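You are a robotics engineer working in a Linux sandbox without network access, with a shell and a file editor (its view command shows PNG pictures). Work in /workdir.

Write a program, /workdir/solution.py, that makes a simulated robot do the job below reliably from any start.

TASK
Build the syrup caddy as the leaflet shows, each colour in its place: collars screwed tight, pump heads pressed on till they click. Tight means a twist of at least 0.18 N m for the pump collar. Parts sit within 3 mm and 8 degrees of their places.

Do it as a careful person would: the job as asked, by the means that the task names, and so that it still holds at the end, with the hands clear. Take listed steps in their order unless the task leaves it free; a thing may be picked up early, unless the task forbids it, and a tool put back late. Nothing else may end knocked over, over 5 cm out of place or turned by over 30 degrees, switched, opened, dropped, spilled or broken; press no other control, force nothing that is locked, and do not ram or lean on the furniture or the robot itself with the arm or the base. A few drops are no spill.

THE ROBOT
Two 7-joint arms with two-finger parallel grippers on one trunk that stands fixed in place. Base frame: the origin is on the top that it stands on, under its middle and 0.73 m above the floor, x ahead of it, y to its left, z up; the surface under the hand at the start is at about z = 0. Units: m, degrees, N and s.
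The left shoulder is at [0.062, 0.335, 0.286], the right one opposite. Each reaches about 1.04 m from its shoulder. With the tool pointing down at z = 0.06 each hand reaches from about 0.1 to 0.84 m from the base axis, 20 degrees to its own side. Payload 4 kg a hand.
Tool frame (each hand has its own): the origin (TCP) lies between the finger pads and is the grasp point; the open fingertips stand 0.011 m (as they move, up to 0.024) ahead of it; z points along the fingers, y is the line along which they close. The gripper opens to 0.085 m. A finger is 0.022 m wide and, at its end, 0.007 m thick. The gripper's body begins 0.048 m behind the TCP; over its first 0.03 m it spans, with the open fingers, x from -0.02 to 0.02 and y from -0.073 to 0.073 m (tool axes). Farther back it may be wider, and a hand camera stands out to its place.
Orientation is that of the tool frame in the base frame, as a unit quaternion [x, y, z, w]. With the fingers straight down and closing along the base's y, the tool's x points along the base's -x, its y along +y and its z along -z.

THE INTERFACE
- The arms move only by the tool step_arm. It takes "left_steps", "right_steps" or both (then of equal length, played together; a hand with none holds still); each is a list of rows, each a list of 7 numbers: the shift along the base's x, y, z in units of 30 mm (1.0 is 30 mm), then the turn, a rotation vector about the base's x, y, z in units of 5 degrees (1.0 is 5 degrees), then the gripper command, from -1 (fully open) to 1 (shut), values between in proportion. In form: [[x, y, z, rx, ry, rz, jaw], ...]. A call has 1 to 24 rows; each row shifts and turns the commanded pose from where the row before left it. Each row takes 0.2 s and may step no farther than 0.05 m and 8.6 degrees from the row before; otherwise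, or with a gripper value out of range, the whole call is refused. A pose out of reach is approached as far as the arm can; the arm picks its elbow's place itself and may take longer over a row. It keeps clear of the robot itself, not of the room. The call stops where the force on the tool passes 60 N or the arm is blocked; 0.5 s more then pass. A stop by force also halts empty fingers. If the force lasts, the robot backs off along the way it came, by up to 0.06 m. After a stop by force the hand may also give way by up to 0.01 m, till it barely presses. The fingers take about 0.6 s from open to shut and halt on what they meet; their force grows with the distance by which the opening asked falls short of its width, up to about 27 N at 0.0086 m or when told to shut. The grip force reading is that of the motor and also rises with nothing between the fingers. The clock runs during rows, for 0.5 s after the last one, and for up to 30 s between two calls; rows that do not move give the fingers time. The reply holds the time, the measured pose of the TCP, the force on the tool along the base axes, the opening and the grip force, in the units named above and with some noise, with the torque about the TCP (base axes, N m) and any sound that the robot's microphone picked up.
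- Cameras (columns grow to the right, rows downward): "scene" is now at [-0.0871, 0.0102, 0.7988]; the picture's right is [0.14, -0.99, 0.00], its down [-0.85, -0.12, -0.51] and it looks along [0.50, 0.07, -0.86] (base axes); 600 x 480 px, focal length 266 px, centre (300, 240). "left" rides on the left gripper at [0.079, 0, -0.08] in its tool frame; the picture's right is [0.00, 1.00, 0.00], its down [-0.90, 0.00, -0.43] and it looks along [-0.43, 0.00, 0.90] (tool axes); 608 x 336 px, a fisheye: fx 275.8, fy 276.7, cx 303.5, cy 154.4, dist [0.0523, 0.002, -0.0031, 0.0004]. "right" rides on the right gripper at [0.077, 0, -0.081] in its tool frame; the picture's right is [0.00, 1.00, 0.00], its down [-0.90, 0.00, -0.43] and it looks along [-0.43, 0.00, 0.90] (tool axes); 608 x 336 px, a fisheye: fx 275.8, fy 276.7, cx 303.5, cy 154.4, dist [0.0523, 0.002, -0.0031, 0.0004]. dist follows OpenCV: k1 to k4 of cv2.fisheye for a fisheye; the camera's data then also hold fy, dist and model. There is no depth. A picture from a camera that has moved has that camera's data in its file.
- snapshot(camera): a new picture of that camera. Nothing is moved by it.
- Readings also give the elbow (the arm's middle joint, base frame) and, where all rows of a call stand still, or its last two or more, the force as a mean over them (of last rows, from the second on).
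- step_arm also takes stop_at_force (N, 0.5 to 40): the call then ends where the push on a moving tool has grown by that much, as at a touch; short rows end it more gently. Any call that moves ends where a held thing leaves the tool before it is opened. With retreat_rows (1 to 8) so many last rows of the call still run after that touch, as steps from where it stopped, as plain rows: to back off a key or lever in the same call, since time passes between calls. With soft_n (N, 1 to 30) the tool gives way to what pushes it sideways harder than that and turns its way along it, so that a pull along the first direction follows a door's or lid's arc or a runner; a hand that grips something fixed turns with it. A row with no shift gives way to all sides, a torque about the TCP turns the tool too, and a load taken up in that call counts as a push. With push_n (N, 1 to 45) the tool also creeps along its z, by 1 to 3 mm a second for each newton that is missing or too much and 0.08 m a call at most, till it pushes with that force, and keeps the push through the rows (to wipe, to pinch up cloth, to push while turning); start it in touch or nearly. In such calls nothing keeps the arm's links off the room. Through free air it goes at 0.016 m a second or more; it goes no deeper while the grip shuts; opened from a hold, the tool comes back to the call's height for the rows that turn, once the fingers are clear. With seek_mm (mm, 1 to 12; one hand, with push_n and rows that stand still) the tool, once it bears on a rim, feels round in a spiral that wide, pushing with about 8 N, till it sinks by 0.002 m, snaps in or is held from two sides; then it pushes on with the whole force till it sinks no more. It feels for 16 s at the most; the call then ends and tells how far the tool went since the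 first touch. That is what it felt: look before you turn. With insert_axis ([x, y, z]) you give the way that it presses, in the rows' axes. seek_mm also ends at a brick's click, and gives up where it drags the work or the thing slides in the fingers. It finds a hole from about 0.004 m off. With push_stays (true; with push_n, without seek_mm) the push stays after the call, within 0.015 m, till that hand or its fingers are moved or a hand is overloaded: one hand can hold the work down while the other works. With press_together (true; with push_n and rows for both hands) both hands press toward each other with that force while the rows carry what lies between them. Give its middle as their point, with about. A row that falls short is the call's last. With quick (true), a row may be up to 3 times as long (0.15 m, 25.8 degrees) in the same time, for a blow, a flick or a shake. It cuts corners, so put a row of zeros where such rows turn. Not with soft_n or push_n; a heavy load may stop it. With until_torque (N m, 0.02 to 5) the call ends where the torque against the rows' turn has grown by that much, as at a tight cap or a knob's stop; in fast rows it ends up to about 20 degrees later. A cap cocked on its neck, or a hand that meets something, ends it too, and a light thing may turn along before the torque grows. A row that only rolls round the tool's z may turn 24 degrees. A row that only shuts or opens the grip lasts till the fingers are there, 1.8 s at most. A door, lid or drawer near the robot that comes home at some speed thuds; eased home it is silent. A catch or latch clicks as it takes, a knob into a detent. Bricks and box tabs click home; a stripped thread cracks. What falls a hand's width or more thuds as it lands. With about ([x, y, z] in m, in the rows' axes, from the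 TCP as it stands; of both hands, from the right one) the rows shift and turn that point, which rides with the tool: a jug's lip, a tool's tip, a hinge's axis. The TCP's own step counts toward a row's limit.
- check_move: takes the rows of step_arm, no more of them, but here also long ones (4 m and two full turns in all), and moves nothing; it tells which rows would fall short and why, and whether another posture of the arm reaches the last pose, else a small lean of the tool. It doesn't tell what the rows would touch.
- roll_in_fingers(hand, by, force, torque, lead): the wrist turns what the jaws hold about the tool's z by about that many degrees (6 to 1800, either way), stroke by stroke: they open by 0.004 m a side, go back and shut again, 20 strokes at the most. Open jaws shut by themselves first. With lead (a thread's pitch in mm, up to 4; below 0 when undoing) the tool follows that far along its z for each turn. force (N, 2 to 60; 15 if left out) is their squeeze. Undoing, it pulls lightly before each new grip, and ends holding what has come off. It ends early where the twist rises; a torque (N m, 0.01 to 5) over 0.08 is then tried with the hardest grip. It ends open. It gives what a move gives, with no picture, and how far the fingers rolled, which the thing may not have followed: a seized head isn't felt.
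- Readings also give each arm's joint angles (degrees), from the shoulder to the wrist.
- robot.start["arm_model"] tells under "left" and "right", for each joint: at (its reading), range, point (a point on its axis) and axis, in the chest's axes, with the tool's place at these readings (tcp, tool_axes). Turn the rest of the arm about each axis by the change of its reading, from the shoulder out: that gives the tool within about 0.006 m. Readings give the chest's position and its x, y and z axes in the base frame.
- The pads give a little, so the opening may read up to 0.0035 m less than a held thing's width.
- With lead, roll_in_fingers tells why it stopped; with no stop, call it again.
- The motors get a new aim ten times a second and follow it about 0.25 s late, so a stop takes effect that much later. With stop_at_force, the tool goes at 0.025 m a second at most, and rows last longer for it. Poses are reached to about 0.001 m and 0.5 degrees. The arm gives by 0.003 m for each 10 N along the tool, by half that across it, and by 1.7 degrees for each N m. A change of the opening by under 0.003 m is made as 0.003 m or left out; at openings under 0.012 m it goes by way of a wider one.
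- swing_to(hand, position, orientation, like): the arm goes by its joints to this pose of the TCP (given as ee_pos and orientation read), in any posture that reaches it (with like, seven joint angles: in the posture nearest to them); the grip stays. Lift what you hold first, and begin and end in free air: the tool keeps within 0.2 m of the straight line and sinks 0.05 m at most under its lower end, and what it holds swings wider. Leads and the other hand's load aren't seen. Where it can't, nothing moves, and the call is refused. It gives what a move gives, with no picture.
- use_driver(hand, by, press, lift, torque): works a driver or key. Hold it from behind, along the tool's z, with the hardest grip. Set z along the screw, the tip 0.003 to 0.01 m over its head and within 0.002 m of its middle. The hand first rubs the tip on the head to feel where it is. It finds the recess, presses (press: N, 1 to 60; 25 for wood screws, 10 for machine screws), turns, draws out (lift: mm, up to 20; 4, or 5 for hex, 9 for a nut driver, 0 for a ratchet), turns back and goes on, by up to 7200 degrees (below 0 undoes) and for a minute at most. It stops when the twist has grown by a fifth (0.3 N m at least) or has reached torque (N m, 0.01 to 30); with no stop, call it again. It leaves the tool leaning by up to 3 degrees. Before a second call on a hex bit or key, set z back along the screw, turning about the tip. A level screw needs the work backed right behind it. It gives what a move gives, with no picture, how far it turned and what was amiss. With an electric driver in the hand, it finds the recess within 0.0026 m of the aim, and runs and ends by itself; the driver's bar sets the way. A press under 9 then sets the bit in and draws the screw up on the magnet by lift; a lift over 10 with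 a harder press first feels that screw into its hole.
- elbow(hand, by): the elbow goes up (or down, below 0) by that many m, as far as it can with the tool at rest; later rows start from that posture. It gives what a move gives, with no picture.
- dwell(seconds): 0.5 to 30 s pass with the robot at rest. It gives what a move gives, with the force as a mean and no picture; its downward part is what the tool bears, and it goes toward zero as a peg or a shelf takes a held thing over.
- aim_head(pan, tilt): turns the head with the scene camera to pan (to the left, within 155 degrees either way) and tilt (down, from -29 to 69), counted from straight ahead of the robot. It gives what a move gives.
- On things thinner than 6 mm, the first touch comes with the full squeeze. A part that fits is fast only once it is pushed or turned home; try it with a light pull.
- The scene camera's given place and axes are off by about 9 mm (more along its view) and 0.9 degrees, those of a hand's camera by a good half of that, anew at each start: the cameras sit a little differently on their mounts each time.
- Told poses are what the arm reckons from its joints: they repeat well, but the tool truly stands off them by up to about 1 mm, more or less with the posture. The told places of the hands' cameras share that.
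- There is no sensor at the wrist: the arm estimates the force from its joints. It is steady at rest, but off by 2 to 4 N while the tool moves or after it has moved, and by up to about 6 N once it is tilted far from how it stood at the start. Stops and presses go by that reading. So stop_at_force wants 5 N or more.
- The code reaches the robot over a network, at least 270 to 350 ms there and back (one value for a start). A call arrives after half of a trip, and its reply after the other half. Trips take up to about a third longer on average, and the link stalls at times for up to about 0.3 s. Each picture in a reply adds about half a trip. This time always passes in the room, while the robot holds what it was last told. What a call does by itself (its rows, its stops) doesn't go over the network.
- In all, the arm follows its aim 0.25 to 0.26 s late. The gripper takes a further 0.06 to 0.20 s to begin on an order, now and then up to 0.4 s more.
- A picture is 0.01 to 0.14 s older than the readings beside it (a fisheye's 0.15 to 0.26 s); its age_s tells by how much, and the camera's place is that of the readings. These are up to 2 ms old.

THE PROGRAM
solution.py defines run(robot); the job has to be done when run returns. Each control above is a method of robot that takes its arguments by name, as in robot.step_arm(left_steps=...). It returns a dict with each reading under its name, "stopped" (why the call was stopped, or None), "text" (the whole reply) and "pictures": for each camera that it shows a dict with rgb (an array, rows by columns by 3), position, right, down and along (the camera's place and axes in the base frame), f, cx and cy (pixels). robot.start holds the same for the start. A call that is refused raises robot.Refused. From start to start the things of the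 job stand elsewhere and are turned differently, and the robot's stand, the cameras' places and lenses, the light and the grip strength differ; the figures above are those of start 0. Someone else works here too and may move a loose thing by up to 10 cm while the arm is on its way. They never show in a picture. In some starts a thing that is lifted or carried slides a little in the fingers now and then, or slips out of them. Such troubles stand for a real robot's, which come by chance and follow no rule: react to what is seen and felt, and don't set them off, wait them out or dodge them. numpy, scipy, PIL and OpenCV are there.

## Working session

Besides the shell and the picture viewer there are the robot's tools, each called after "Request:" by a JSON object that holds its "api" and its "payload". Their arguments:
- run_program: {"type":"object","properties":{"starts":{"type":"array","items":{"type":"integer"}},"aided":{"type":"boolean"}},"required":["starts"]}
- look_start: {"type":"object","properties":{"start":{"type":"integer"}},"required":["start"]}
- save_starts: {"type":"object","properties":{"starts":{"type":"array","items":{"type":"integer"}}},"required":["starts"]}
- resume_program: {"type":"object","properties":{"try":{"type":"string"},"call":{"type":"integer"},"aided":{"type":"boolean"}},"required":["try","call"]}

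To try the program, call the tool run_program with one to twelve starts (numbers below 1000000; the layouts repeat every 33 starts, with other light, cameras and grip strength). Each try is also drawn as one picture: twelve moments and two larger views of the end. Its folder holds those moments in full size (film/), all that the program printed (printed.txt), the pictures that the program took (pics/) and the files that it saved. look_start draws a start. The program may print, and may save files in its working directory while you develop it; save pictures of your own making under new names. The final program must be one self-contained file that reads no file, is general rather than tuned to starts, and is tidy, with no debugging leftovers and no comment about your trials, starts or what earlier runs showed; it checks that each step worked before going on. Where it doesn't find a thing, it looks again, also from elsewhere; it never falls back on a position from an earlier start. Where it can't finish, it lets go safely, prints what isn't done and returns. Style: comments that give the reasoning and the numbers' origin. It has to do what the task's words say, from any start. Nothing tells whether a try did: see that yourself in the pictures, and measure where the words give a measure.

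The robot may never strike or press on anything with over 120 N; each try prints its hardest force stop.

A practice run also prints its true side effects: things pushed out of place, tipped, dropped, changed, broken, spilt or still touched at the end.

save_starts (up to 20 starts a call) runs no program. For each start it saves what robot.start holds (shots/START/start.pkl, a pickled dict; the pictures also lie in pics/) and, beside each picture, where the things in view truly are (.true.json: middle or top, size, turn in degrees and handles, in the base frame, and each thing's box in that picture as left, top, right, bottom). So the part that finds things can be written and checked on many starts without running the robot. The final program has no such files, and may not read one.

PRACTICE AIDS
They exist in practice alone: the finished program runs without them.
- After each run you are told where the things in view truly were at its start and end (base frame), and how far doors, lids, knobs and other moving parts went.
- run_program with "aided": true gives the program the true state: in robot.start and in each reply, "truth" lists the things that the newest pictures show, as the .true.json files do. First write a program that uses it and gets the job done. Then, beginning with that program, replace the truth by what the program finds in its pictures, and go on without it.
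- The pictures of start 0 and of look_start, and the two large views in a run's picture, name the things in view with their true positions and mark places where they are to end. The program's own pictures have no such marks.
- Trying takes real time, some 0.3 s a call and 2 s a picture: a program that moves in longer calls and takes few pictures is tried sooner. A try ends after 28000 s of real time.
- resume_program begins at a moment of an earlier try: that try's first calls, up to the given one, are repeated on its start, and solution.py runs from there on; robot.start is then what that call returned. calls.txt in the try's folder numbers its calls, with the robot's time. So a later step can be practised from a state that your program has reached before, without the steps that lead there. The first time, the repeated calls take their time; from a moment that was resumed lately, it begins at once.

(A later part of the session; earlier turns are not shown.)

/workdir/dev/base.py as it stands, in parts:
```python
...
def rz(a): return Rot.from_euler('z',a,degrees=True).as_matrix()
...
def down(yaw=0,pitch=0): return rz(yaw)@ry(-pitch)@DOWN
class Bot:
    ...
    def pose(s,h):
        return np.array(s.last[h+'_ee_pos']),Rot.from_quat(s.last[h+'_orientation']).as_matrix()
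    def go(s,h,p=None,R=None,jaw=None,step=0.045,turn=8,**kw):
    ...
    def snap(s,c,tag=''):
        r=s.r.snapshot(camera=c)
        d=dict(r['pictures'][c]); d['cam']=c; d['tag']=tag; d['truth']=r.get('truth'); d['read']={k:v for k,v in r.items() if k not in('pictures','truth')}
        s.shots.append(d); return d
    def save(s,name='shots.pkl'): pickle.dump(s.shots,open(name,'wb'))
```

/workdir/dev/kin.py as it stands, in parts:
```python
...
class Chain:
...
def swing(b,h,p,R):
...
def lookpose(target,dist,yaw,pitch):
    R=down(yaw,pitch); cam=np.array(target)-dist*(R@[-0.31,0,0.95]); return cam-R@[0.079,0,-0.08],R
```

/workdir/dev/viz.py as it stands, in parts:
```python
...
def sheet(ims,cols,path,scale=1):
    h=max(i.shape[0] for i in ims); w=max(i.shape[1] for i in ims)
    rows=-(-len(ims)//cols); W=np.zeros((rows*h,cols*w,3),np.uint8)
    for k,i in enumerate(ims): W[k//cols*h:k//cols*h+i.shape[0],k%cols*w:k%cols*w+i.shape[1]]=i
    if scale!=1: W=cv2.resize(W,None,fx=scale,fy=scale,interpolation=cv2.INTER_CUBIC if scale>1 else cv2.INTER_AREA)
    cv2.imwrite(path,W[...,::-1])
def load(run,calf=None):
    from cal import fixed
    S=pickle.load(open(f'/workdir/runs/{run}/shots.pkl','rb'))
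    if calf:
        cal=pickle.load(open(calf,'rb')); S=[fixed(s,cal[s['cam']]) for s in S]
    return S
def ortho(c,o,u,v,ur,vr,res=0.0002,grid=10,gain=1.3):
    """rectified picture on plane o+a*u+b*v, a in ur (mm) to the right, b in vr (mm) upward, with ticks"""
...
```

View /workdir/tmp/a.png

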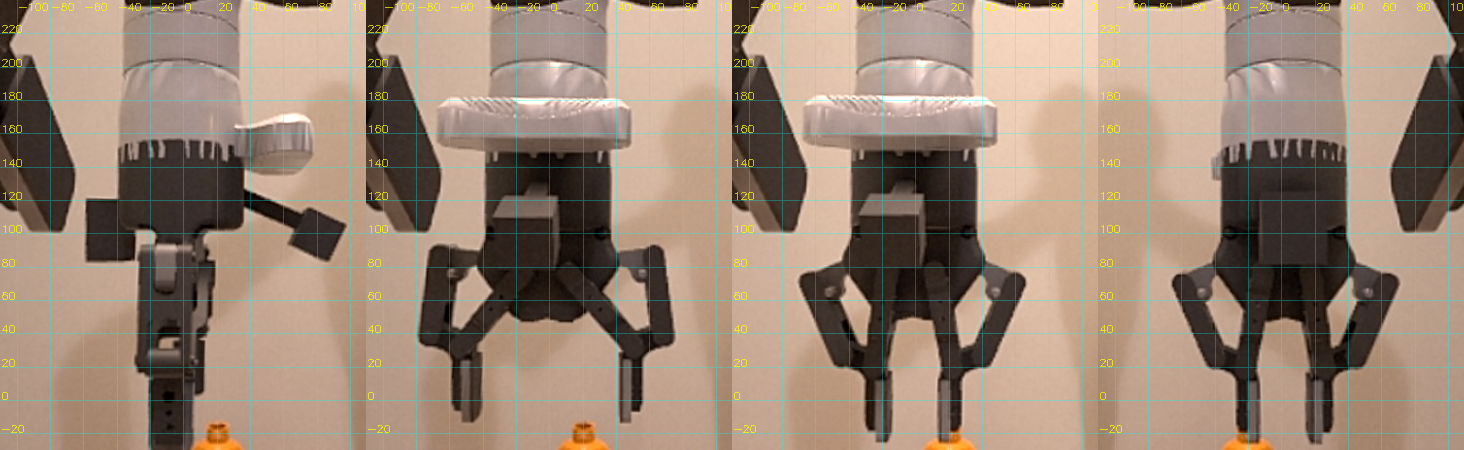

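View /workdir/tmp/b.png

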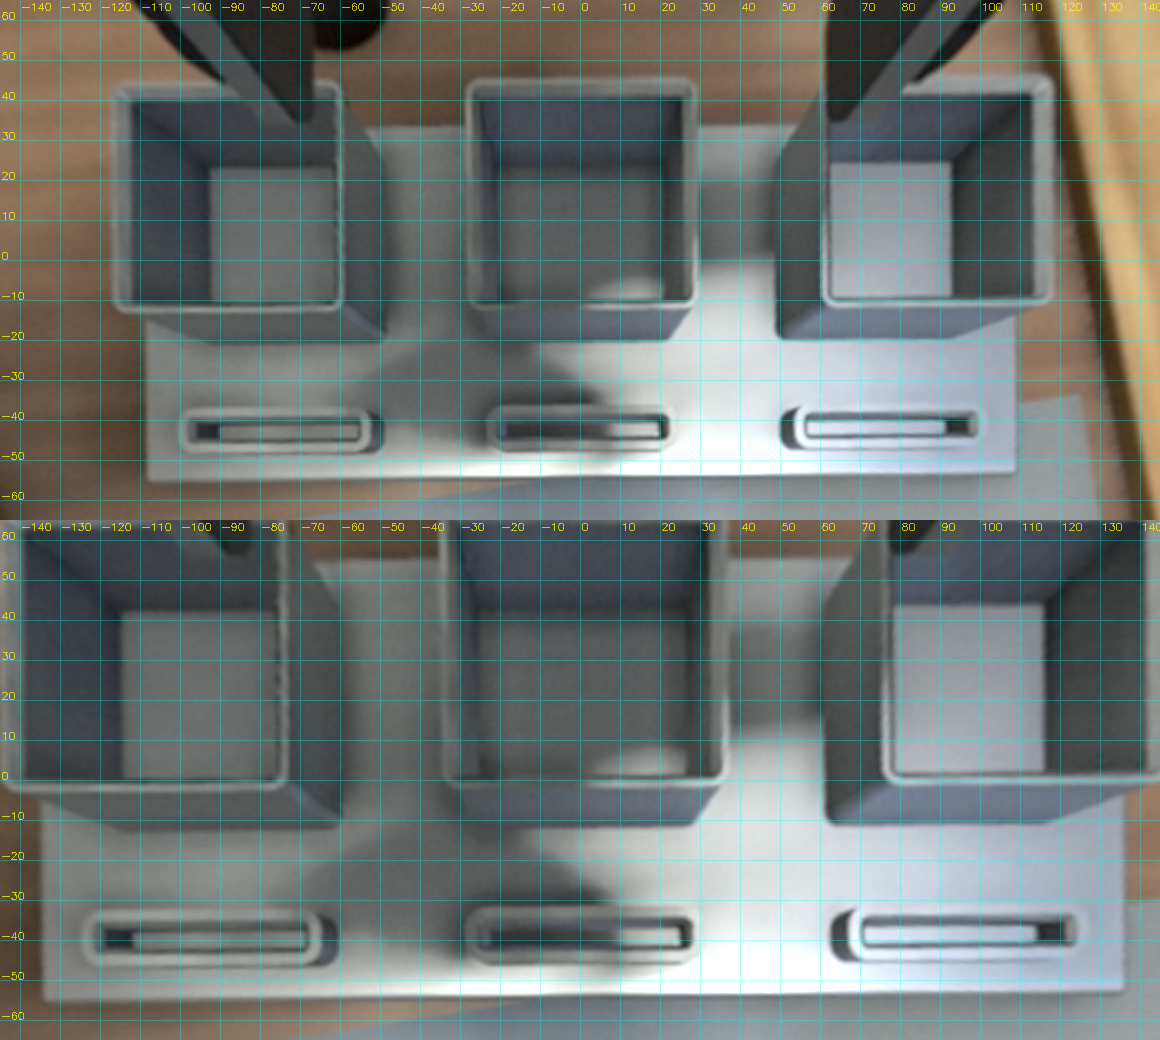

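```bash
cd /workdir; sed -i "s/d\['read'\]={k:v for k,v in r.items() if k not in('pictures','truth')}/d['read']={k:v for k,v in s.last.items() if k not in('pictures','truth')}/" dev/base.py
cat > dev/exlib.py <<'E'
def say(b,h,what=''):
    r=b.last; print(what,'|',r['stopped'],'|',r[h+'_ee_pos'],'F',r[h+'_contact_force'],'T',r[h+'_ft_torque'],'w',r[h+'_grip_width'],r[h+'_gripper_force'],[ (k,v) for k,v in r.items() if not k.startswith(('left','right','chest','head','pictures','truth','text','stopped'))])
def grip(b,h,w):
    b.jaw[h]=1-2*w/0.085; b.last=b.r.step_arm(**{h+'_steps':[[0,0,0,0,0,0,b.jaw[h]]]}); say(b,h,'grip')
def truth(b,key,cam='scene'):
    r=b.r.snapshot(camera=cam)
    for t in r['truth']['things'] if isinstance(r['truth'],dict) else r['truth']:
        if any(k in t['name'] for k in key): print('   T',t['name'],t['centre'],t['yaw'],t['tilt'],t['foot_top_z'])
def sidelook(b,h,target,dist=.19,tag='',pitch=60):
    swing(b,h,*lookpose(target,dist,90 if h=='right' else -90,pitch)); b.snap(h,tag)
E
cat > dev/ex3.py <<'E'
def run(robot):
    b=Bot(robot); b.ch={h:Chain(robot.start,h) for h in('left','right')}
    C=np.array([.3377,.0639,0]); Rc=rz(-98.55); sock=C+Rc@[.088,.017,0]; slot=C+Rc@[.088,-.040,0]; cy=-8.55
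    PL=[.3,.3,.33]; PR=[.35,-.3,.33]; M=np.array([.30,0,.27])
    swing(b,'right',PR,down(-60))
    # bottle
    swing(b,'left',[.333,.299,.2],down(37)); b.go('left',[.333,.299,.095]); b.snap('left','pre'); grip(b,'left',0); b.snap('left','held'); b.go('left',[.333,.299,.27])
    swing(b,'left',M,down(90)); sidelook(b,'right',M-[0,0,.035],.2,'bottle'); swing(b,'left',M,down(45)); b.snap('right','bottle')
    swing(b,'right',PR,down(-60))
    swing(b,'left',sock+[0,0,.2],down(cy+90)); b.go('left',sock+[0,0,.14],down(cy+90)); b.snap('left','hover')
    b.go('left',sock+[0,0,.09],stop_at_force=8); say(b,'left','bottle in'); truth(b,['ginger pump','caddy'],'left')
    grip(b,'left',.07); b.go('left',sock+[0,0,.2]); truth(b,['ginger pump','caddy'],'left'); b.snap('left','seated')
    swing(b,'left',PL,down(60))
    # pump
    swing(b,'right',[.255,-.149,.25],down(-60)); grip(b,'right',.04); b.go('right',[.255,-.149,.138]); b.snap('right','pre'); grip(b,'right',0); b.snap('right','held')
    b.go('right',[.255,-.149,.29],step=.01); say(b,'right','pump out')
    swing(b,'right',M+[0,0,.05],down(-90)); sidelook(b,'left',M-[0,0,.02],.2,'pump'); swing(b,'right',M+[0,0,.05],down(180)); b.snap('left','pump')
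    swing(b,'left',PL,down(60))
    swing(b,'right',sock+[0,0,.3],down(-30)); b.go('right',sock+[0,0,.255],down(-30)); b.snap('right','hover')
    b.go('right',sock+[0,0,.13],stop_at_force=6); say(b,'right','pump in'); truth(b,['syrup pump','ginger pump','caddy'],'right')
    grip(b,'right',.04); b.go('right',sock+[0,0,.22]); truth(b,['syrup pump','ginger pump','caddy'],'right'); b.snap('right','seated')
    swing(b,'right',PR,down(-60))
    # collar
    swing(b,'left',[.453,.127,.2],down(10)); grip(b,'left',.055); b.go('left',[.453,.127,.027],down(10)); b.snap('left','pre'); grip(b,'left',0); b.snap('left','held'); b.go('left',[.43,.127,.25])
    swing(b,'left',M,down(0)); swing(b,'left',M,down(90)); sidelook(b,'right',M-[0,0,.015],.19,'collar')
    swing(b,'left',M+[0,0,.0],down(-90,70)@rz(180)); b.snap('right','collar')
    swing(b,'left',M,down(90)); swing(b,'right',PR,down(-60))
    swing(b,'left',sock+[0,0,.25],down(30)); b.go('left',sock+[0,0,.2],down(30)); b.snap('left','hover')
    b.go('left',sock+[0,0,.11],stop_at_force=6); say(b,'left','collar on'); truth(b,['collar','syrup pump','ginger pump','caddy'],'left')
    b.save()
    for k in range(2):
        b.last=robot.roll_in_fingers(hand='left',by=720,force=20,torque=0.25,lead=3); say(b,'left','roll'); truth(b,['collar','syrup pump','ginger pump','caddy'],'left')
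    b.save()
E
cat dev/base.py dev/kin.py dev/exlib.py dev/ex3.py > solution.py
```

```text
(no output)
```

Request:
{"api": "run_program", "payload": {"starts": [0], "aided": true}}

```text
start 0: the program ran to its end; ended at 296 s after 70 calls; force stops 0; side effects: none; picture: runs/006_start0/film.png
truly, at the start (base frame, m): syrup caddy middle [0.337, 0.064, 0.023], turned -99.0 degrees; lime pump bottle middle [0.422, 0.333, 0.062], turned 111.0 degrees; syrup pump middle [0.255, -0.149, 0.078], turned -88.0 degrees; lime name plate middle [0.346, -0.265, 0.027], turned -88.0 degrees; mango pump bottle middle [0.35, 0.461, 0.062], turned 137.0 degrees; syrup pump middle [0.341, -0.146, 0.078], turned -88.0 degrees; mango name plate middle [0.432, -0.262, 0.027], turned -88.0 degrees; ginger pump bottle middle [0.333, 0.299, 0.062], turned -53.0 degrees; syrup pump middle [0.427, -0.143, 0.078], turned -88.0 degrees; ginger name plate middle [0.26, -0.268, 0.027], turned -88.0 degrees; pump collar middle [0.184, 0.306, 0.02], turned 113.0 degrees; pump head middle [0.486, -0.367, 0.012], turned -99.0 degrees; pump collar middle [0.454, -0.008, 0.011], turned -146.0 degrees; pump head middle [0.276, -0.359, 0.012], turned 76.0 degrees; pump collar middle [0.453, 0.127, 0.011], turned -112.0 degrees; pump head middle [0.343, -0.203, 0.021], turned -88.0 degrees
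truly, at the end (base frame, m): syrup caddy middle [0.337, 0.064, 0.023], turned -99.0 degrees; lime pump bottle middle [0.422, 0.333, 0.062], turned 111.0 degrees; syrup pump middle [0.34, -0.026, 0.092], turned -43.0 degrees; lime name plate middle [0.346, -0.265, 0.027], turned -88.0 degrees; mango pump bottle middle [0.35, 0.461, 0.062], turned 137.0 degrees; syrup pump middle [0.341, -0.146, 0.078], turned -88.0 degrees; mango name plate middle [0.432, -0.262, 0.027], turned -88.0 degrees; ginger pump bottle middle [0.34, -0.026, 0.066], turned -8.0 degrees; syrup pump middle [0.427, -0.143, 0.078], turned -88.0 degrees; ginger name plate middle [0.26, -0.269, 0.027], turned -88.0 degrees; pump collar middle [0.184, 0.306, 0.02], turned 113.0 degrees; pump head middle [0.486, -0.367, 0.012], turned -99.0 degrees; pump collar middle [0.454, -0.008, 0.011], turned -146.0 degrees; pump head middle [0.276, -0.359, 0.012], turned 76.0 degrees; pump collar middle [0.34, -0.026, 0.116], turned -116.0 degrees; pump head middle [0.342, -0.203, 0.021], turned -88.0 degrees
1.0, 25.4, -0.7, 94.4, 0.4, 60.1, 98.1] pics []
STOP stopped in row 2 (left hand): the force on the tool changed by as much as was asked; the commanded pose now lies on the row's line, as far along as the tool got
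left t 193.4 at [ 0.341  -0.0259  0.1442] err [-0.4 -0.3 34.2] 0.11 F [2.8, -0.6, -2.1] w 0.0351 24.5 q [50.6, 29.8, -1.4, 99.1, 1.0, 51.1, 97.5] pics []
collar on | stopped in row 2 (left hand): the force on the tool changed by as much as was asked; the commanded pose now lies on the row's line, as far along as the tool got | [0.341, -0.0259, 0.1442] F [2.8, -0.6, -2.1] T [0.21, 0.41, 0.02] w 0.0351 24.5 [('time', 193.4)]
   T syrup caddy [0.337, 0.064, 0.023] -99.0 0 [0.0, 0.045]
   T syrup pump [0.342, -0.026, 0.094] -43.0 1 [0.025, 0.164]
   T syrup pump [0.341, -0.146, 0.078] -88.0 0 [0.009, 0.147]
   T ginger pump bottle [0.341, -0.026, 0.068] -9.0 1 [0.015, 0.122]
   T syrup pump [0.427, -0.143, 0.078] -88.0 0 [0.009, 0.147]
   T pump collar [0.184, 0.306, 0.02] 113.0 0 [0.009, 0.03]
   T pump collar [0.454, -0.008, 0.011] -146.0 0 [0.0, 0.021]
   T pump collar [0.342, -0.026, 0.128] -103.0 1 [0.117, 0.139]
roll | None | [0.3404, -0.0251, 0.1404] F [-0.3, -0.1, -0.7] T [0.06, -0.07, -0.09] w 0.0525 0.1 [('time', 253.5), ('fingers rolled', 720.0), ('strokes', 6)]
   T syrup caddy [0.337, 0.064, 0.023] -99.0 0 [0.0, 0.045]
   T syrup pump [0.34, -0.026, 0.092] -45.0 0 [0.023, 0.161]
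   T syrup pump [0.341, -0.146, 0.078] -88.0 0 [0.009, 0.147]
   T ginger pump bottle [0.34, -0.026, 0.066] -10.0 0 [0.013, 0.119]
   T syrup pump [0.427, -0.143, 0.078] -88.0 0 [0.009, 0.147]
   T pump collar [0.184, 0.306, 0.02] 113.0 0 [0.009, 0.03]
   T pump collar [0.454, -0.008, 0.011] -146.0 0 [0.0, 0.021]
   T pump collar [0.34, -0.026, 0.119] -102.0 0 [0.109, 0.13]
roll | the twist at the wrist rose to the torque asked for | [0.3395, -0.0244, 0.1382] F [-0.1, 1.5, -0.8] T [-0.29, -0.05, 0.05] w 0.0533 0.1 [('time', 295.7), ('fingers rolled', 355.0), ('strokes', 5)]
   T syrup caddy [0.337, 0.064, 0.023] -99.0 0 [0.0, 0.045]
   T syrup pump [0.34, -0.026, 0.092] -43.0 0 [0.023, 0.161]
   T syrup pump [0.341, -0.146, 0.078] -88.0 0 [0.009, 0.147]
   T ginger pump bottle [0.34, -0.026, 0.066] -8.0 0 [0.013, 0.119]
   T syrup pump [0.427, -0.143, 0.078] -88.0 0 [0.009, 0.147]
   T pump collar [0.184, 0.306, 0.02] 113.0 0 [0.009, 0.03]
   T pump collar [0.454, -0.008, 0.011] -146.0 0 [0.0, 0.021]
   T pump collar [0.34, -0.026, 0.116] -116.0 0 [0.106, 0.127]
```

```bash
cd /workdir; grep -v '^swing\|^left t\|^right t' runs/006_start0/printed.txt | cut -c1-420
```

```text
grip | None | [0.3333, 0.2986, 0.0955] F [1.4, 1.1, -1.5] T [-0.01, 0.15, -0.07] w 0.0536 26.5 [('time', 20.9)]
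STOP stopped in row 1 (left hand): the force on the tool changed by as much as was asked; the commanded pose now lies on the row's line, as far along as the tool got
bottle in | stopped in row 1 (left hand): the force on the tool changed by as much as was asked; the commanded pose now lies on the row's line, as far along as the tool got | [0.3411, -0.026, 0.1282] F [0.4, 0.2, 0.6] T [-0.08, 0.21, -0.09] w 0.0536 26.6 [('time', 58.2)]
   T syrup caddy [0.337, 0.064, 0.023] -99.0 0 [0.0, 0.045]
   T ginger pump bottle [0.341, -0.026, 0.095] -9.0 1 [0.041, 0.148]
grip | None | [0.3413, -0.0259, 0.1266] F [0.5, -0.6, 0.2] T [-0.01, 0.13, -0.12] w 0.0705 0.1 [('time', 60.1)]
   T syrup caddy [0.337, 0.064, 0.023] -99.0 0 [0.0, 0.045]
   T ginger pump bottle [0.34, -0.025, 0.066] -9.0 0 [0.013, 0.119]
grip | None | [0.255, -0.1488, 0.2498] F [2.5, 0.6, 1.2] T [-0.1, 0.2, -0.04] w 0.0403 0.1 [('time', 71.4)]
grip | None | [0.2547, -0.1493, 0.1382] F [2.8, 0.9, 1.4] T [-0.02, 0.46, -0.03] w 0.012 26.7 [('time', 74.9)]
pump out | None | [0.2545, -0.1494, 0.2899] F [0.8, 1.1, 0.3] T [-0.2, 0.23, -0.07] w 0.012 26.6 [('time', 79.5)]
STOP stopped in row 3 (right hand): the force on the tool changed by as much as was asked; the commanded pose now lies on the row's line, as far along as the tool got
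pump in | stopped in row 3 (right hand): the force on the tool changed by as much as was asked; the commanded pose now lies on the row's line, as far along as the tool got | [0.341, -0.0254, 0.1525] F [0.8, 0.9, 1.8] T [-0.15, 0.3, -0.07] w 0.0117 27.1 [('time', 123.6)]
   T syrup caddy [0.337, 0.064, 0.023] -99.0 0 [0.0, 0.045]
   T syrup pump [0.341, -0.026, 0.092] -41.0 0 [0.023, 0.161]
   T syrup pump [0.341, -0.146, 0.078] -88.0 0 [0.009, 0.147]
   T ginger pump bottle [0.341, -0.025, 0.066] -9.0 0 [0.013, 0.119]
   T syrup pump [0.427, -0.143, 0.078] -88.0 0 [0.009, 0.147]
grip | None | [0.3411, -0.0253, 0.1524] F [1.0, 1.0, 0.9] T [-0.15, 0.3, -0.07] w 0.0403 0.1 [('time', 125.5)]
   T syrup caddy [0.337, 0.064, 0.023] -99.0 0 [0.0, 0.045]
   T syrup pump [0.341, -0.026, 0.092] -41.0 0 [0.023, 0.161]
   T syrup pump [0.341, -0.146, 0.078] -88.0 0 [0.009, 0.147]
   T ginger pump bottle [0.34, -0.026, 0.066] -9.0 0 [0.013, 0.119]
   T syrup pump [0.427, -0.143, 0.078] -88.0 0 [0.009, 0.147]
grip | None | [0.4533, 0.1267, 0.1995] F [0.7, 0.3, 1.0] T [-0.04, 0.21, -0.03] w 0.0551 0.1 [('time', 134.8)]
grip | None | [0.4525, 0.1273, 0.0273] F [0.2, 1.9, 0.0] T [-0.4, -0.04, -0.03] w 0.0359 26.6 [('time', 139.0)]
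STOP stopped in row 2 (left hand): the force on the tool changed by as much as was asked; the commanded pose now lies on the row's line, as far along as the tool got
collar on | stopped in row 2 (left hand): the force on the tool changed by as much as was asked; the commanded pose now lies on the row's line, as far along as the tool got | [0.341, -0.0259, 0.1442] F [2.8, -0.6, -2.1] T [0.21, 0.41, 0.02] w 0.0351 24.5 [('time', 193.4)]
   T syrup caddy [0.337, 0.064, 0.023] -99.0 0 [0.0, 0.045]
   T syrup pump [0.342, -0.026, 0.094] -43.0 1 [0.025, 0.164]
   T syrup pump [0.341, -0.146, 0.078] -88.0 0 [0.009, 0.147]
   T ginger pump bottle [0.341, -0.026, 0.068] -9.0 1 [0.015, 0.122]
   T syrup pump [0.427, -0.143, 0.078] -88.0 0 [0.009, 0.147]
   T pump collar [0.184, 0.306, 0.02] 113.0 0 [0.009, 0.03]
   T pump collar [0.454, -0.008, 0.011] -146.0 0 [0.0, 0.021]
   T pump collar [0.342, -0.026, 0.128] -103.0 1 [0.117, 0.139]
roll | None | [0.3404, -0.0251, 0.1404] F [-0.3, -0.1, -0.7] T [0.06, -0.07, -0.09] w 0.0525 0.1 [('time', 253.5), ('fingers rolled', 720.0), ('strokes', 6)]
   T syrup caddy [0.337, 0.064, 0.023] -99.0 0 [0.0, 0.045]
   T syrup pump [0.34, -0.026, 0.092] -45.0 0 [0.023, 0.161]
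   T syrup pump [0.341, -0.146, 0.078] -88.0 0 [0.009, 0.147]
   T ginger pump bottle [0.34, -0.026, 0.066] -10.0 0 [0.013, 0.119]
   T syrup pump [0.427, -0.143, 0.078] -88.0 0 [0.009, 0.147]
   T pump collar [0.184, 0.306, 0.02] 113.0 0 [0.009, 0.03]
   T pump collar [0.454, -0.008, 0.011] -146.0 0 [0.0, 0.021]
   T pump collar [0.34, -0.026, 0.119] -102.0 0 [0.109, 0.13]
roll | the twist at the wrist rose to the torque asked for | [0.3395, -0.0244, 0.1382] F [-0.1, 1.5, -0.8] T [-0.29, -0.05, 0.05] w 0.0533 0.1 [('time', 295.7), ('fingers rolled', 355.0), ('strokes', 5)]
   T syrup caddy [0.337, 0.064, 0.023] -99.0 0 [0.0, 0.045]
   T syrup pump [0.34, -0.026, 0.092] -43.0 0 [0.023, 0.161]
   T syrup pump [0.341, -0.146, 0.078] -88.0 0 [0.009, 0.147]
   T ginger pump bottle [0.34, -0.026, 0.066] -8.0 0 [0.013, 0.119]
   T syrup pump [0.427, -0.143, 0.078] -88.0 0 [0.009, 0.147]
   T pump collar [0.184, 0.306, 0.02] 113.0 0 [0.009, 0.03]
   T pump collar [0.454, -0.008, 0.011] -146.0 0 [0.0, 0.021]
   T pump collar [0.34, -0.026, 0.116] -116.0 0 [0.106, 0.127]
```

```bash
cd /workdir; rm -f tmp/*.png; python3 - <<'E'
import sys; sys.path.insert(0,'/workdir/dev')
from viz import *
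from scipy.spatial.transform import Rotation as Rot
S=load('006_start0','/workdir/tmp/cal0.pkl')
print([(i,s['cam'],s['tag']) for i,s in enumerate(S)])
def side(s,h,ur,vr,res,off=0):
    p=np.array(s['read'][h+'_ee_pos']); d=p-s['position']; d[2]=0; d/=np.linalg.norm(d); u=np.cross(d,[0,0,1])
    return ortho(s,p+d*off,u,[0,0,1],ur,vr,res=res,grid=10)
g=lambda t:[s for s in S if s['tag']==t]
sheet([side(g('bottle')[0],'left',(-40,40),(-135,30),.00025,-.027),side(g('bottle')[0],'left',(-40,40),(-135,30),.00025),side(g('bottle')[1],'left',(-45,45),(-135,30),.00025),side(g('pump')[0],'right',(-40,40),(-135,30),.00025)],4,'tmp/a.png')
ims=[s['rgb'][::-1,::-1][20:300,150:460] for s in S if s['tag'] in('held','hover','collar','seated')]
sheet(ims,5,'tmp/b.png')
E
```

```text
[(0, 'left', 'pre'), (1, 'left', 'held'), (2, 'right', 'bottle'), (3, 'right', 'bottle'), (4, 'left', 'hover'), (5, 'left', 'seated'), (6, 'right', 'pre'), (7, 'right', 'held'), (8, 'left', 'pump'), (9, 'left', 'pump'), (10, 'right', 'hover'), (11, 'right', 'seated'), (12, 'left', 'pre'), (13, 'left', 'held'), (14, 'right', 'collar'), (15, 'right', 'collar'), (16, 'left', 'hover')]
```

View /workdir/tmp/a.png

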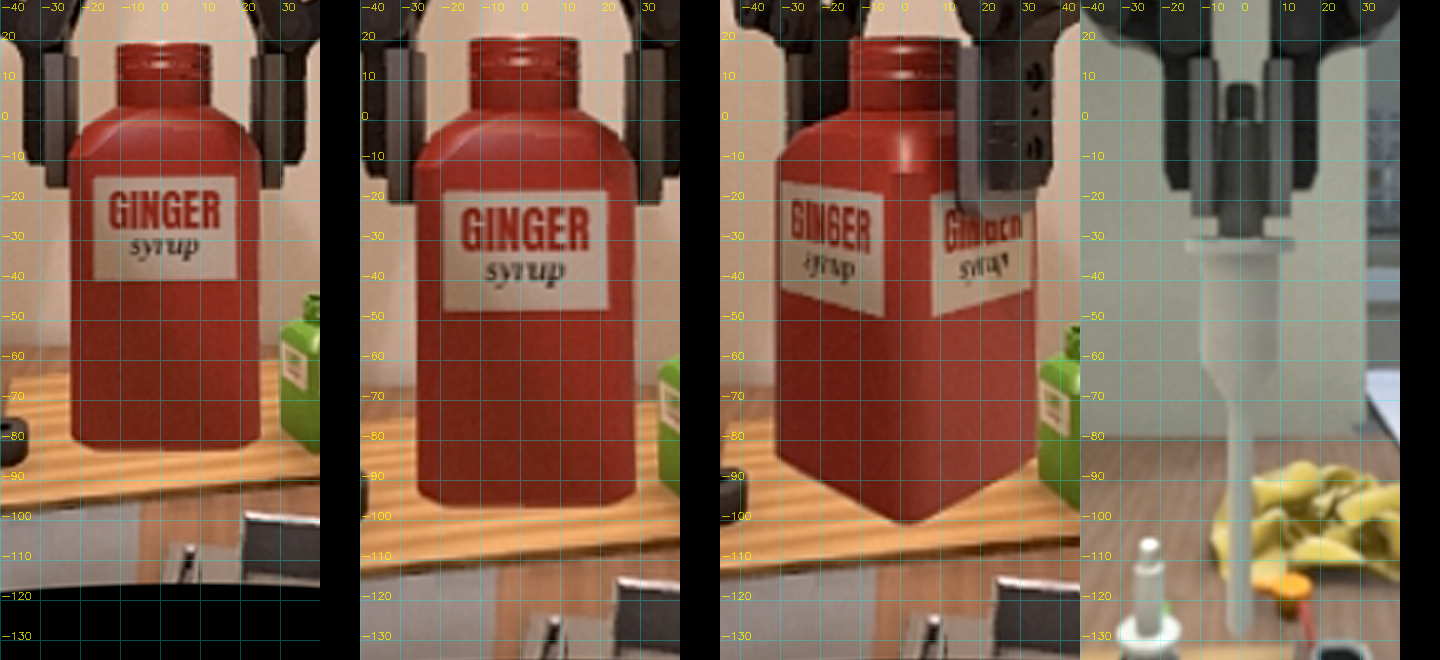

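View /workdir/tmp/b.png

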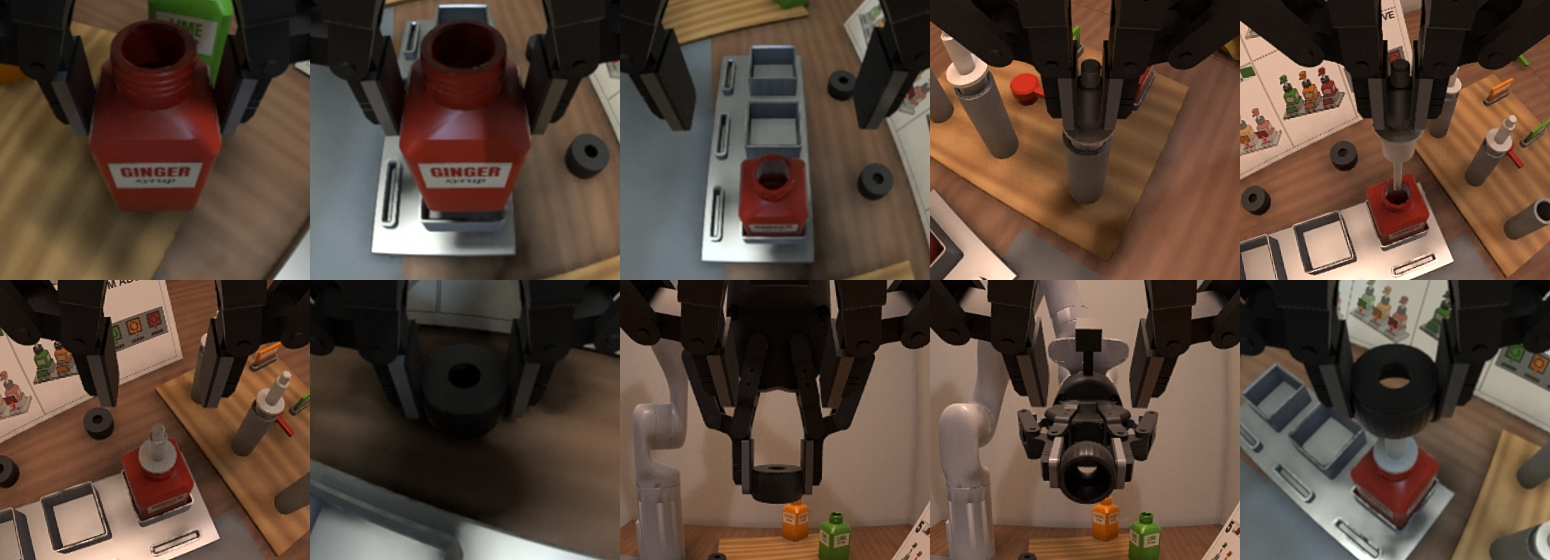

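```bash
cd /workdir; tail -5 runs/006_start0/calls.txt; cat > dev/ex4.py <<'E'
def run(robot):
    print(list(robot.start))
    st=pickle.load(open('/workdir/shots/0/start.pkl','rb'))
    b=Bot(robot); b.ch={h:Chain(st,h) for h in('left','right')}
    b.last=robot.dwell(seconds=.5)
    C=np.array([.3372,.0639,0]); Rc=rz(-98.55); sock=C+Rc@[.088,.017,0]; slot=C+Rc@[.088,-.040,0]; cy=-8.55
    PL=[.3,.3,.33]; PR=[.35,-.3,.33]; M=np.array([.30,0,.27])
    b.jaw['left']=-.3; b.go('left',sock+[0,0,.25]); b.snap('left','seated'); swing(b,'left',PL,down(60))
    H=np.array([.4988,-.369,0])
    swing(b,'right',H+[0,0,.15],down(-69)); swing(b,'right',H+[0,0,.07],down(-69)); b.snap('right','head0')
    swing(b,'right',H+[0,0,.07],down(-99)); b.snap('right','head0')
    swing(b,'right',H+[0,0,.07],down(171)); b.snap('right','head0')
    grip(b,'right',.05); b.go('right',H+[0,0,.03]); b.snap('right','pre'); grip(b,'right',0); b.snap('right','held'); b.go('right',H+[-.05,0,.25])
    swing(b,'right',M,down(180)); sidelook(b,'left',M-[0,0,.015],.19,'head'); swing(b,'right',M,down(-90)); b.snap('left','head')
    swing(b,'right',M,down(90,70)@rz(180)); b.snap('left','head')
    swing(b,'right',M,down(-90)); swing(b,'left',PL,down(60))
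    swing(b,'right',sock+[0,0,.25],down(180+cy)); b.go('right',sock+[0,0,.205],down(180+cy)); b.snap('right','hover')
    sidelook(b,'left',sock+[0,0,.165],.19,'side',pitch=50)
    b.go('right',sock+[0,0,.17],stop_at_force=6); say(b,'right','head on'); truth(b,['head','ginger pump','caddy'],'left'); b.snap('left','side')
    for F in (12,20,30,40):
        b.go('right',b.pose('right')[0]-[0,0,.02],stop_at_force=F); say(b,'right','press %d'%F); truth(b,['head','ginger pump'],'left'); b.snap('left','side')
        if 'click' in b.last['text']: print(b.last['text']); break
    grip(b,'right',.05); b.go('right',sock+[0,0,.26]); truth(b,['head','ginger pump','syrup pump'],'left'); b.snap('left','side'); b.snap('right','seated')
    swing(b,'left',PL,down(60))
    b.save()
    # plate: by its two short edges, tool leaning forward
    P=np.array([.346,-.265,0])
    swing(b,'right',P+[0,0,.25],down(-88)); grip(b,'right',.02); b.go('right',P+[0,0,.1]); b.snap('right','plate0'); b.go('right',P+[0,0,.052]); b.snap('right','pre'); grip(b,'right',0); b.snap('right','held')
    b.go('right',P+[0,0,.09],step=.01); say(b,'right','plate out');  b.go('right',P+[0,0,.25])
    swing(b,'right',M,down(180)); sidelook(b,'left',M-[0,0,.02],.19,'plate'); swing(b,'right',M,down(-90)); b.snap('left','plate')
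    b.save()
E
cat dev/base.py dev/kin.py dev/exlib.py dev/ex4.py > solution.py
```

```text
66 193.8 s snapshot
67 253.5 s roll_in_fingers
68 254.1 s snapshot
69 295.7 s roll_in_fingers
70 296.1 s snapshot
```

Request:
{"api": "resume_program", "payload": {"try": "runs/006_start0", "call": 70, "aided": true}}

```text
start 0: the program ran to its end; ended at 459 s after 67 calls; force stops 0; side effects: sp plate0 is still touched; picture: runs/007_start0/film.png
truly, at the start (base frame, m): syrup caddy middle [0.337, 0.064, 0.023], turned -99.0 degrees; lime pump bottle middle [0.422, 0.333, 0.062], turned 111.0 degrees; syrup pump middle [0.255, -0.149, 0.078], turned -88.0 degrees; lime name plate middle [0.346, -0.265, 0.027], turned -88.0 degrees; mango pump bottle middle [0.35, 0.461, 0.062], turned 137.0 degrees; syrup pump middle [0.341, -0.146, 0.078], turned -88.0 degrees; mango name plate middle [0.432, -0.262, 0.027], turned -88.0 degrees; ginger pump bottle middle [0.333, 0.299, 0.062], turned -53.0 degrees; syrup pump middle [0.427, -0.143, 0.078], turned -88.0 degrees; ginger name plate middle [0.26, -0.268, 0.027], turned -88.0 degrees; pump collar middle [0.184, 0.306, 0.02], turned 113.0 degrees; pump head middle [0.486, -0.367, 0.012], turned -99.0 degrees; pump collar middle [0.454, -0.008, 0.011], turned -146.0 degrees; pump head middle [0.276, -0.359, 0.012], turned 76.0 degrees; pump collar middle [0.453, 0.127, 0.011], turned -112.0 degrees; pump head middle [0.343, -0.203, 0.021], turned -88.0 degrees
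truly, at the end (base frame, m): syrup caddy middle [0.337, 0.064, 0.023], turned -99.0 degrees; lime pump bottle middle [0.422, 0.333, 0.062], turned 111.0 degrees; syrup pump middle [0.34, -0.025, 0.092], turned -44.0 degrees; lime name plate middle [0.3, 0.0, 0.245], turned -90.0 degrees; mango pump bottle middle [0.35, 0.461, 0.062], turned 137.0 degrees; syrup pump middle [0.341, -0.146, 0.078], turned -88.0 degrees; mango name plate middle [0.432, -0.262, 0.027], turned -88.0 degrees; ginger pump bottle middle [0.34, -0.025, 0.066], turned -9.0 degrees; syrup pump middle [0.427, -0.143, 0.078], turned -88.0 degrees; ginger name plate middle [0.26, -0.269, 0.027], turned -88.0 degrees; pump collar middle [0.184, 0.306, 0.02], turned 113.0 degrees; pump head middle [0.327, -0.024, 0.162], turned -98.0 degrees; pump collar middle [0.454, -0.008, 0.011], turned -146.0 degrees; pump head middle [0.276, -0.359, 0.012], turned 76.0 degrees; pump collar middle [0.34, -0.025, 0.116], turned -117.0 degrees; pump head middle [0.342, -0.203, 0.021], turned -88.0 degrees
 None | [0.3425, -0.0252, 0.1499] F [2.6, 0.6, 0.8] T [-0.07, 0.39, -0.01] w 0.0504 0.1 [('time', 403.6)]
right t 405.2 at [ 0.3392 -0.0256  0.2514] err [-1.7  0.  -8.6] 0.16 F [1.4, 0.4, -0.2] w 0.0504 0.0 q [46.9, 17.2, -0.6, 96.6, 0.4, 66.0, -56.4] pics []
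   T syrup pump [0.34, -0.025, 0.092] -44.0 0 [0.023, 0.161]
   T syrup pump [0.341, -0.146, 0.078] -88.0 0 [0.009, 0.147]
   T ginger pump bottle [0.34, -0.025, 0.066] -9.0 0 [0.013, 0.119]
   T syrup pump [0.427, -0.143, 0.078] -88.0 0 [0.009, 0.147]
   T pump head [0.327, -0.024, 0.162] -98.0 0 [0.151, 0.174]
   T pump head [0.276, -0.359, 0.012] 76.0 0 [0.0, 0.023]
   T pump head [0.342, -0.203, 0.021] -88.0 0 [0.009, 0.032]
swing left [ True] dt 10.8 real 2.9 maxdq 161.0 [  6.  -9.  -1. 110.  -0.  79. 113.] [  6.  -9.  -1. 110.  -0.  79. 114.] err [ 0.3 -0.3  0.1] 0.16 fkerr [0.2 0.5 0.7] None
swing right [ True] dt 7.9 real 2.5 maxdq 136.0 [ 12.   2.  -0. 116.   0.  62.  79.] [ 11.   2.  -2. 116.   0.  62.  79.] err [0.5 0.1 0.1] 0.26 fkerr [-0.3  0.4 -0.3] None
grip | None | [0.3453, -0.2651, 0.2499] F [1.5, 0.8, 0.6] T [-0.03, 0.25, -0.16] w 0.0203 0.0 [('time', 425.4)]
right t 427.0 at [ 0.3466 -0.2653  0.1001] err [ 0.6 -0.3  0.1] 0.26 F [1.0, 1.0, 0.5] w 0.0203 0.0 q [10.9, 19.3, -1.9, 131.2, 1.2, 29.5, 78.2] pics []
right t 428.8 at [ 0.346  -0.2652  0.0516] err [ 0.  -0.2 -0.4] 0.11 F [1.7, 0.5, 0.4] w 0.0203 0.1 q [11.3, 27.4, -1.5, 134.2, 2.1, 18.2, 77.2] pics []
grip | None | [0.3461, -0.2652, 0.0517] F [1.6, 0.5, 0.5] T [-0.16, 0.19, -0.05] w 0.0039 22.9 [('time', 430.8)]
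right t 433.1 at [ 0.3463 -0.2652  0.0908] err [ 0.3 -0.2  0.8] 0.0 F [1.3, 0.1, -0.3] w 0.0039 23.8 q [10.4, 20.7, -2.6, 132.0, 1.9, 27.1, 77.5] pics []
plate out | None | [0.3463, -0.2652, 0.0908] F [1.3, 0.1, -0.3] T [-0.12, 0.06, -0.03] w 0.0039 23.8 [('time', 433.1)]
right t 434.9 at [ 0.3458 -0.2646  0.2498] err [-0.2  0.4 -0.2] 0.0 F [1.2, 0.5, 1.1] w 0.0039 22.6 q [8.6, 2.1, -4.1, 115.8, 0.1, 61.9, 79.2] pics []
swing right [ True] dt 7.8 real 4.2 maxdq 133.0 [ 54.  16.   0.  95.  -0.  69. -54.] [ 54.  16.  -0.  95.   0.  69. -54.] err [ 0.2 -0.3 -0.4] 0.36 fkerr [ 0.2  0.  -0. ] None
swing left [ True] dt 9.1 real 4.4 maxdq 158.0 [ -3.   4.   0. 134. -66.  71. -45.] [ -4.   4.   1. 134. -67.  71. -45.] err [-0.5  0.3 -0.5] 0.34 fkerr [0.7 0.4 0.6] None
swing right [ True] dt 6.1 real 3.5 maxdq 89.0 [54. 16. -0. 95.  0. 69. 36.] [52. 16. -3. 95.  1. 69. 35.] err [-0.2  0.1 -0.5] 0.27 fkerr [0.3 0.7 0.4] None
```

```bash
cd /workdir; ls runs; grep -v '^swing\|^left\|^right' runs/007*/printed.txt | cut -c1-320
```

```text
003_start1
004_start0
005_start0
006_start0
007_start0
['stopped', 'text', 'time', 'left_ee_pos', 'left_orientation', 'left_contact_force', 'left_ft_torque', 'left_grip_width', 'left_gripper_force', 'left_joint angles', 'left_elbow', 'right_ee_pos', 'right_orientation', 'right_contact_force', 'right_ft_torque', 'right_grip_width', 'right_gripper_force', 'right_joint angles
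grip | None | [0.4985, -0.3687, 0.07] F [2.3, 1.2, -0.3] T [-0.2, 0.35, -0.05] w 0.0504 0.0 [('time', 319.7)]
grip | None | [0.499, -0.3697, 0.0304] F [0.8, 0.5, 0.3] T [-0.16, -0.01, -0.11] w 0.0276 26.9 [('time', 323.4)]
STOP stopped in row 1 (right hand): the force on the tool changed by as much as was asked; the commanded pose now lies on the row's line, as far along as the tool got
head on | stopped in row 1 (right hand): the force on the tool changed by as much as was asked; the commanded pose now lies on the row's line, as far along as the tool got | [0.3415, -0.0247, 0.1882] F [0.8, 1.5, 1.3] T [-0.21, 0.14, -0.03] w 0.0276 26.6 [('time', 389.2)]
   T syrup caddy [0.337, 0.064, 0.023] -99.0 0 [0.0, 0.045]
   T ginger pump bottle [0.34, -0.025, 0.068] -8.0 1 [0.014, 0.121]
   T pump head [0.329, -0.023, 0.17] -98.0 0 [0.158, 0.181]
   T pump head [0.276, -0.359, 0.012] 76.0 0 [0.0, 0.023]
   T pump head [0.342, -0.203, 0.021] -88.0 0 [0.009, 0.032]
STOP stopped in row 1 (right hand): the force on the tool changed by as much as was asked; the commanded pose now lies on the row's line, as far along as the tool got
press 12 | stopped in row 1 (right hand): the force on the tool changed by as much as was asked; the commanded pose now lies on the row's line, as far along as the tool got | [0.3409, -0.025, 0.1853] F [1.0, 0.8, 1.2] T [-0.11, 0.01, -0.03] w 0.0276 26.9 [('time', 391.9)]
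   T ginger pump bottle [0.34, -0.025, 0.068] -8.0 0 [0.015, 0.121]
   T pump head [0.328, -0.023, 0.167] -98.0 0 [0.155, 0.178]
   T pump head [0.276, -0.359, 0.012] 76.0 0 [0.0, 0.023]
   T pump head [0.342, -0.203, 0.021] -88.0 0 [0.009, 0.032]
STOP stopped in row 1 (right hand): the force on the tool changed by as much as was asked; the commanded pose now lies on the row's line, as far along as the tool got
press 20 | stopped in row 1 (right hand): the force on the tool changed by as much as was asked; the commanded pose now lies on the row's line, as far along as the tool got | [0.3419, -0.0243, 0.1807] F [0.8, 0.2, 1.0] T [-0.11, -0.09, 0.01] w 0.0276 27.1 [('time', 394.7), ('heard', 'snap')]
   T ginger pump bottle [0.34, -0.025, 0.067] -9.0 1 [0.013, 0.12]
   T pump head [0.329, -0.023, 0.163] -99.0 2 [0.151, 0.175]
   T pump head [0.276, -0.359, 0.012] 76.0 0 [0.0, 0.023]
   T pump head [0.342, -0.203, 0.021] -88.0 0 [0.009, 0.032]
press 30 | None | [0.3422, -0.0238, 0.1738] F [-2.1, -3.0, 26.7] T [-0.14, 0.14, 0.12] w 0.0276 26.8 [('time', 397.5)]
   T ginger pump bottle [0.34, -0.025, 0.066] -9.0 1 [0.013, 0.12]
   T pump head [0.329, -0.022, 0.163] -98.0 2 [0.15, 0.175]
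   T pump head [0.276, -0.359, 0.012] 76.0 0 [0.0, 0.023]
   T pump head [0.342, -0.203, 0.021] -88.0 0 [0.009, 0.032]
press 40 | None | [0.3426, -0.0254, 0.1498] F [1.2, -3.9, 19.6] T [-0.26, 0.53, 0.0] w 0.0296 20.8 [('time', 400.3)]
   T ginger pump bottle [0.34, -0.025, 0.066] -9.0 0 [0.013, 0.119]
   T pump head [0.327, -0.023, 0.162] -98.0 0 [0.15, 0.173]
   T pump head [0.276, -0.359, 0.012] 76.0 0 [0.0, 0.023]
   T pump head [0.342, -0.203, 0.021] -88.0 0 [0.009, 0.032]
grip | None | [0.3425, -0.0252, 0.1499] F [2.6, 0.6, 0.8] T [-0.07, 0.39, -0.01] w 0.0504 0.1 [('time', 403.6)]
   T syrup pump [0.34, -0.025, 0.092] -44.0 0 [0.023, 0.161]
   T syrup pump [0.341, -0.146, 0.078] -88.0 0 [0.009, 0.147]
   T ginger pump bottle [0.34, -0.025, 0.066] -9.0 0 [0.013, 0.119]
   T syrup pump [0.427, -0.143, 0.078] -88.0 0 [0.009, 0.147]
   T pump head [0.327, -0.024, 0.162] -98.0 0 [0.151, 0.174]
   T pump head [0.276, -0.359, 0.012] 76.0 0 [0.0, 0.023]
   T pump head [0.342, -0.203, 0.021] -88.0 0 [0.009, 0.032]
grip | None | [0.3453, -0.2651, 0.2499] F [1.5, 0.8, 0.6] T [-0.03, 0.25, -0.16] w 0.0203 0.0 [('time', 425.4)]
grip | None | [0.3461, -0.2652, 0.0517] F [1.6, 0.5, 0.5] T [-0.16, 0.19, -0.05] w 0.0039 22.9 [('time', 430.8)]
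plate out | None | [0.3463, -0.2652, 0.0908] F [1.3, 0.1, -0.3] T [-0.12, 0.06, -0.03] w 0.0039 23.8 [('time', 433.1)]
```

```bash
cd /workdir; rm -f tmp/*.png; grep -n "arm_model" runs/007_start0/printed.txt | wc -l; cat >> dev/viz.py <<'E'
def side(s,h,ur,vr,res,off=0,grid=10):
    p=np.array(s['read'][h+'_ee_pos']); d=p-s['position']; d[2]=0; d/=np.linalg.norm(d); u=np.cross(d,[0,0,1])
    return ortho(s,p+d*off,u,[0,0,1],ur,vr,res=res,grid=grid)
E
python3 - <<'E'
import sys; sys.path.insert(0,'/workdir/dev')
from viz import *
from scipy.spatial.transform import Rotation as Rot
S=load('007_start0','/workdir/tmp/cal0.pkl')
g=lambda t:[s for s in S if s['tag']==t]
s=g('head')[2]; p=np.array(s['read']['right_ee_pos']); R=Rot.from_quat(s['read']['right_orientation']).as_matrix()
S6=load('006_start0','/workdir/tmp/cal0.pkl'); c=S6[15]; pc=np.array(c['read']['left_ee_pos']); Rc=Rot.from_quat(c['read']['left_orientation']).as_matrix()
r=.00025
sheet([side(g('head')[0],'right',(-45,45),(-45,15),r),side(g('head')[1],'right',(-45,45),(-45,15),r),ortho(s,p+R[:,2]*.03,R[:,0],R[:,1],(-45,45),(-30,30),r),ortho(g('head0')[1],[.4988,-.369,.023],[-.988,.156,0],[-.156,-.988,0],(-45,45),(-30,30),r),
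 side(g('plate')[0],'right',(-45,45),(-50,10),r),side(S6[14],'left',(-45,45),(-45,15),r),ortho(c,pc+Rc[:,2]*.027,Rc[:,0],Rc[:,1],(-45,45),(-30,30),r),ortho(g('side')[-1],[.340,-.025,.15],[1,0,0],[0,0,1],(-45,45),(-30,30),r)]+[s['rgb'][::-1,::-1][20:260,120:480] for s in g('held')+g('hover')+g('plate0')],4,'tmp/a.png')
E
```

```text
1
```

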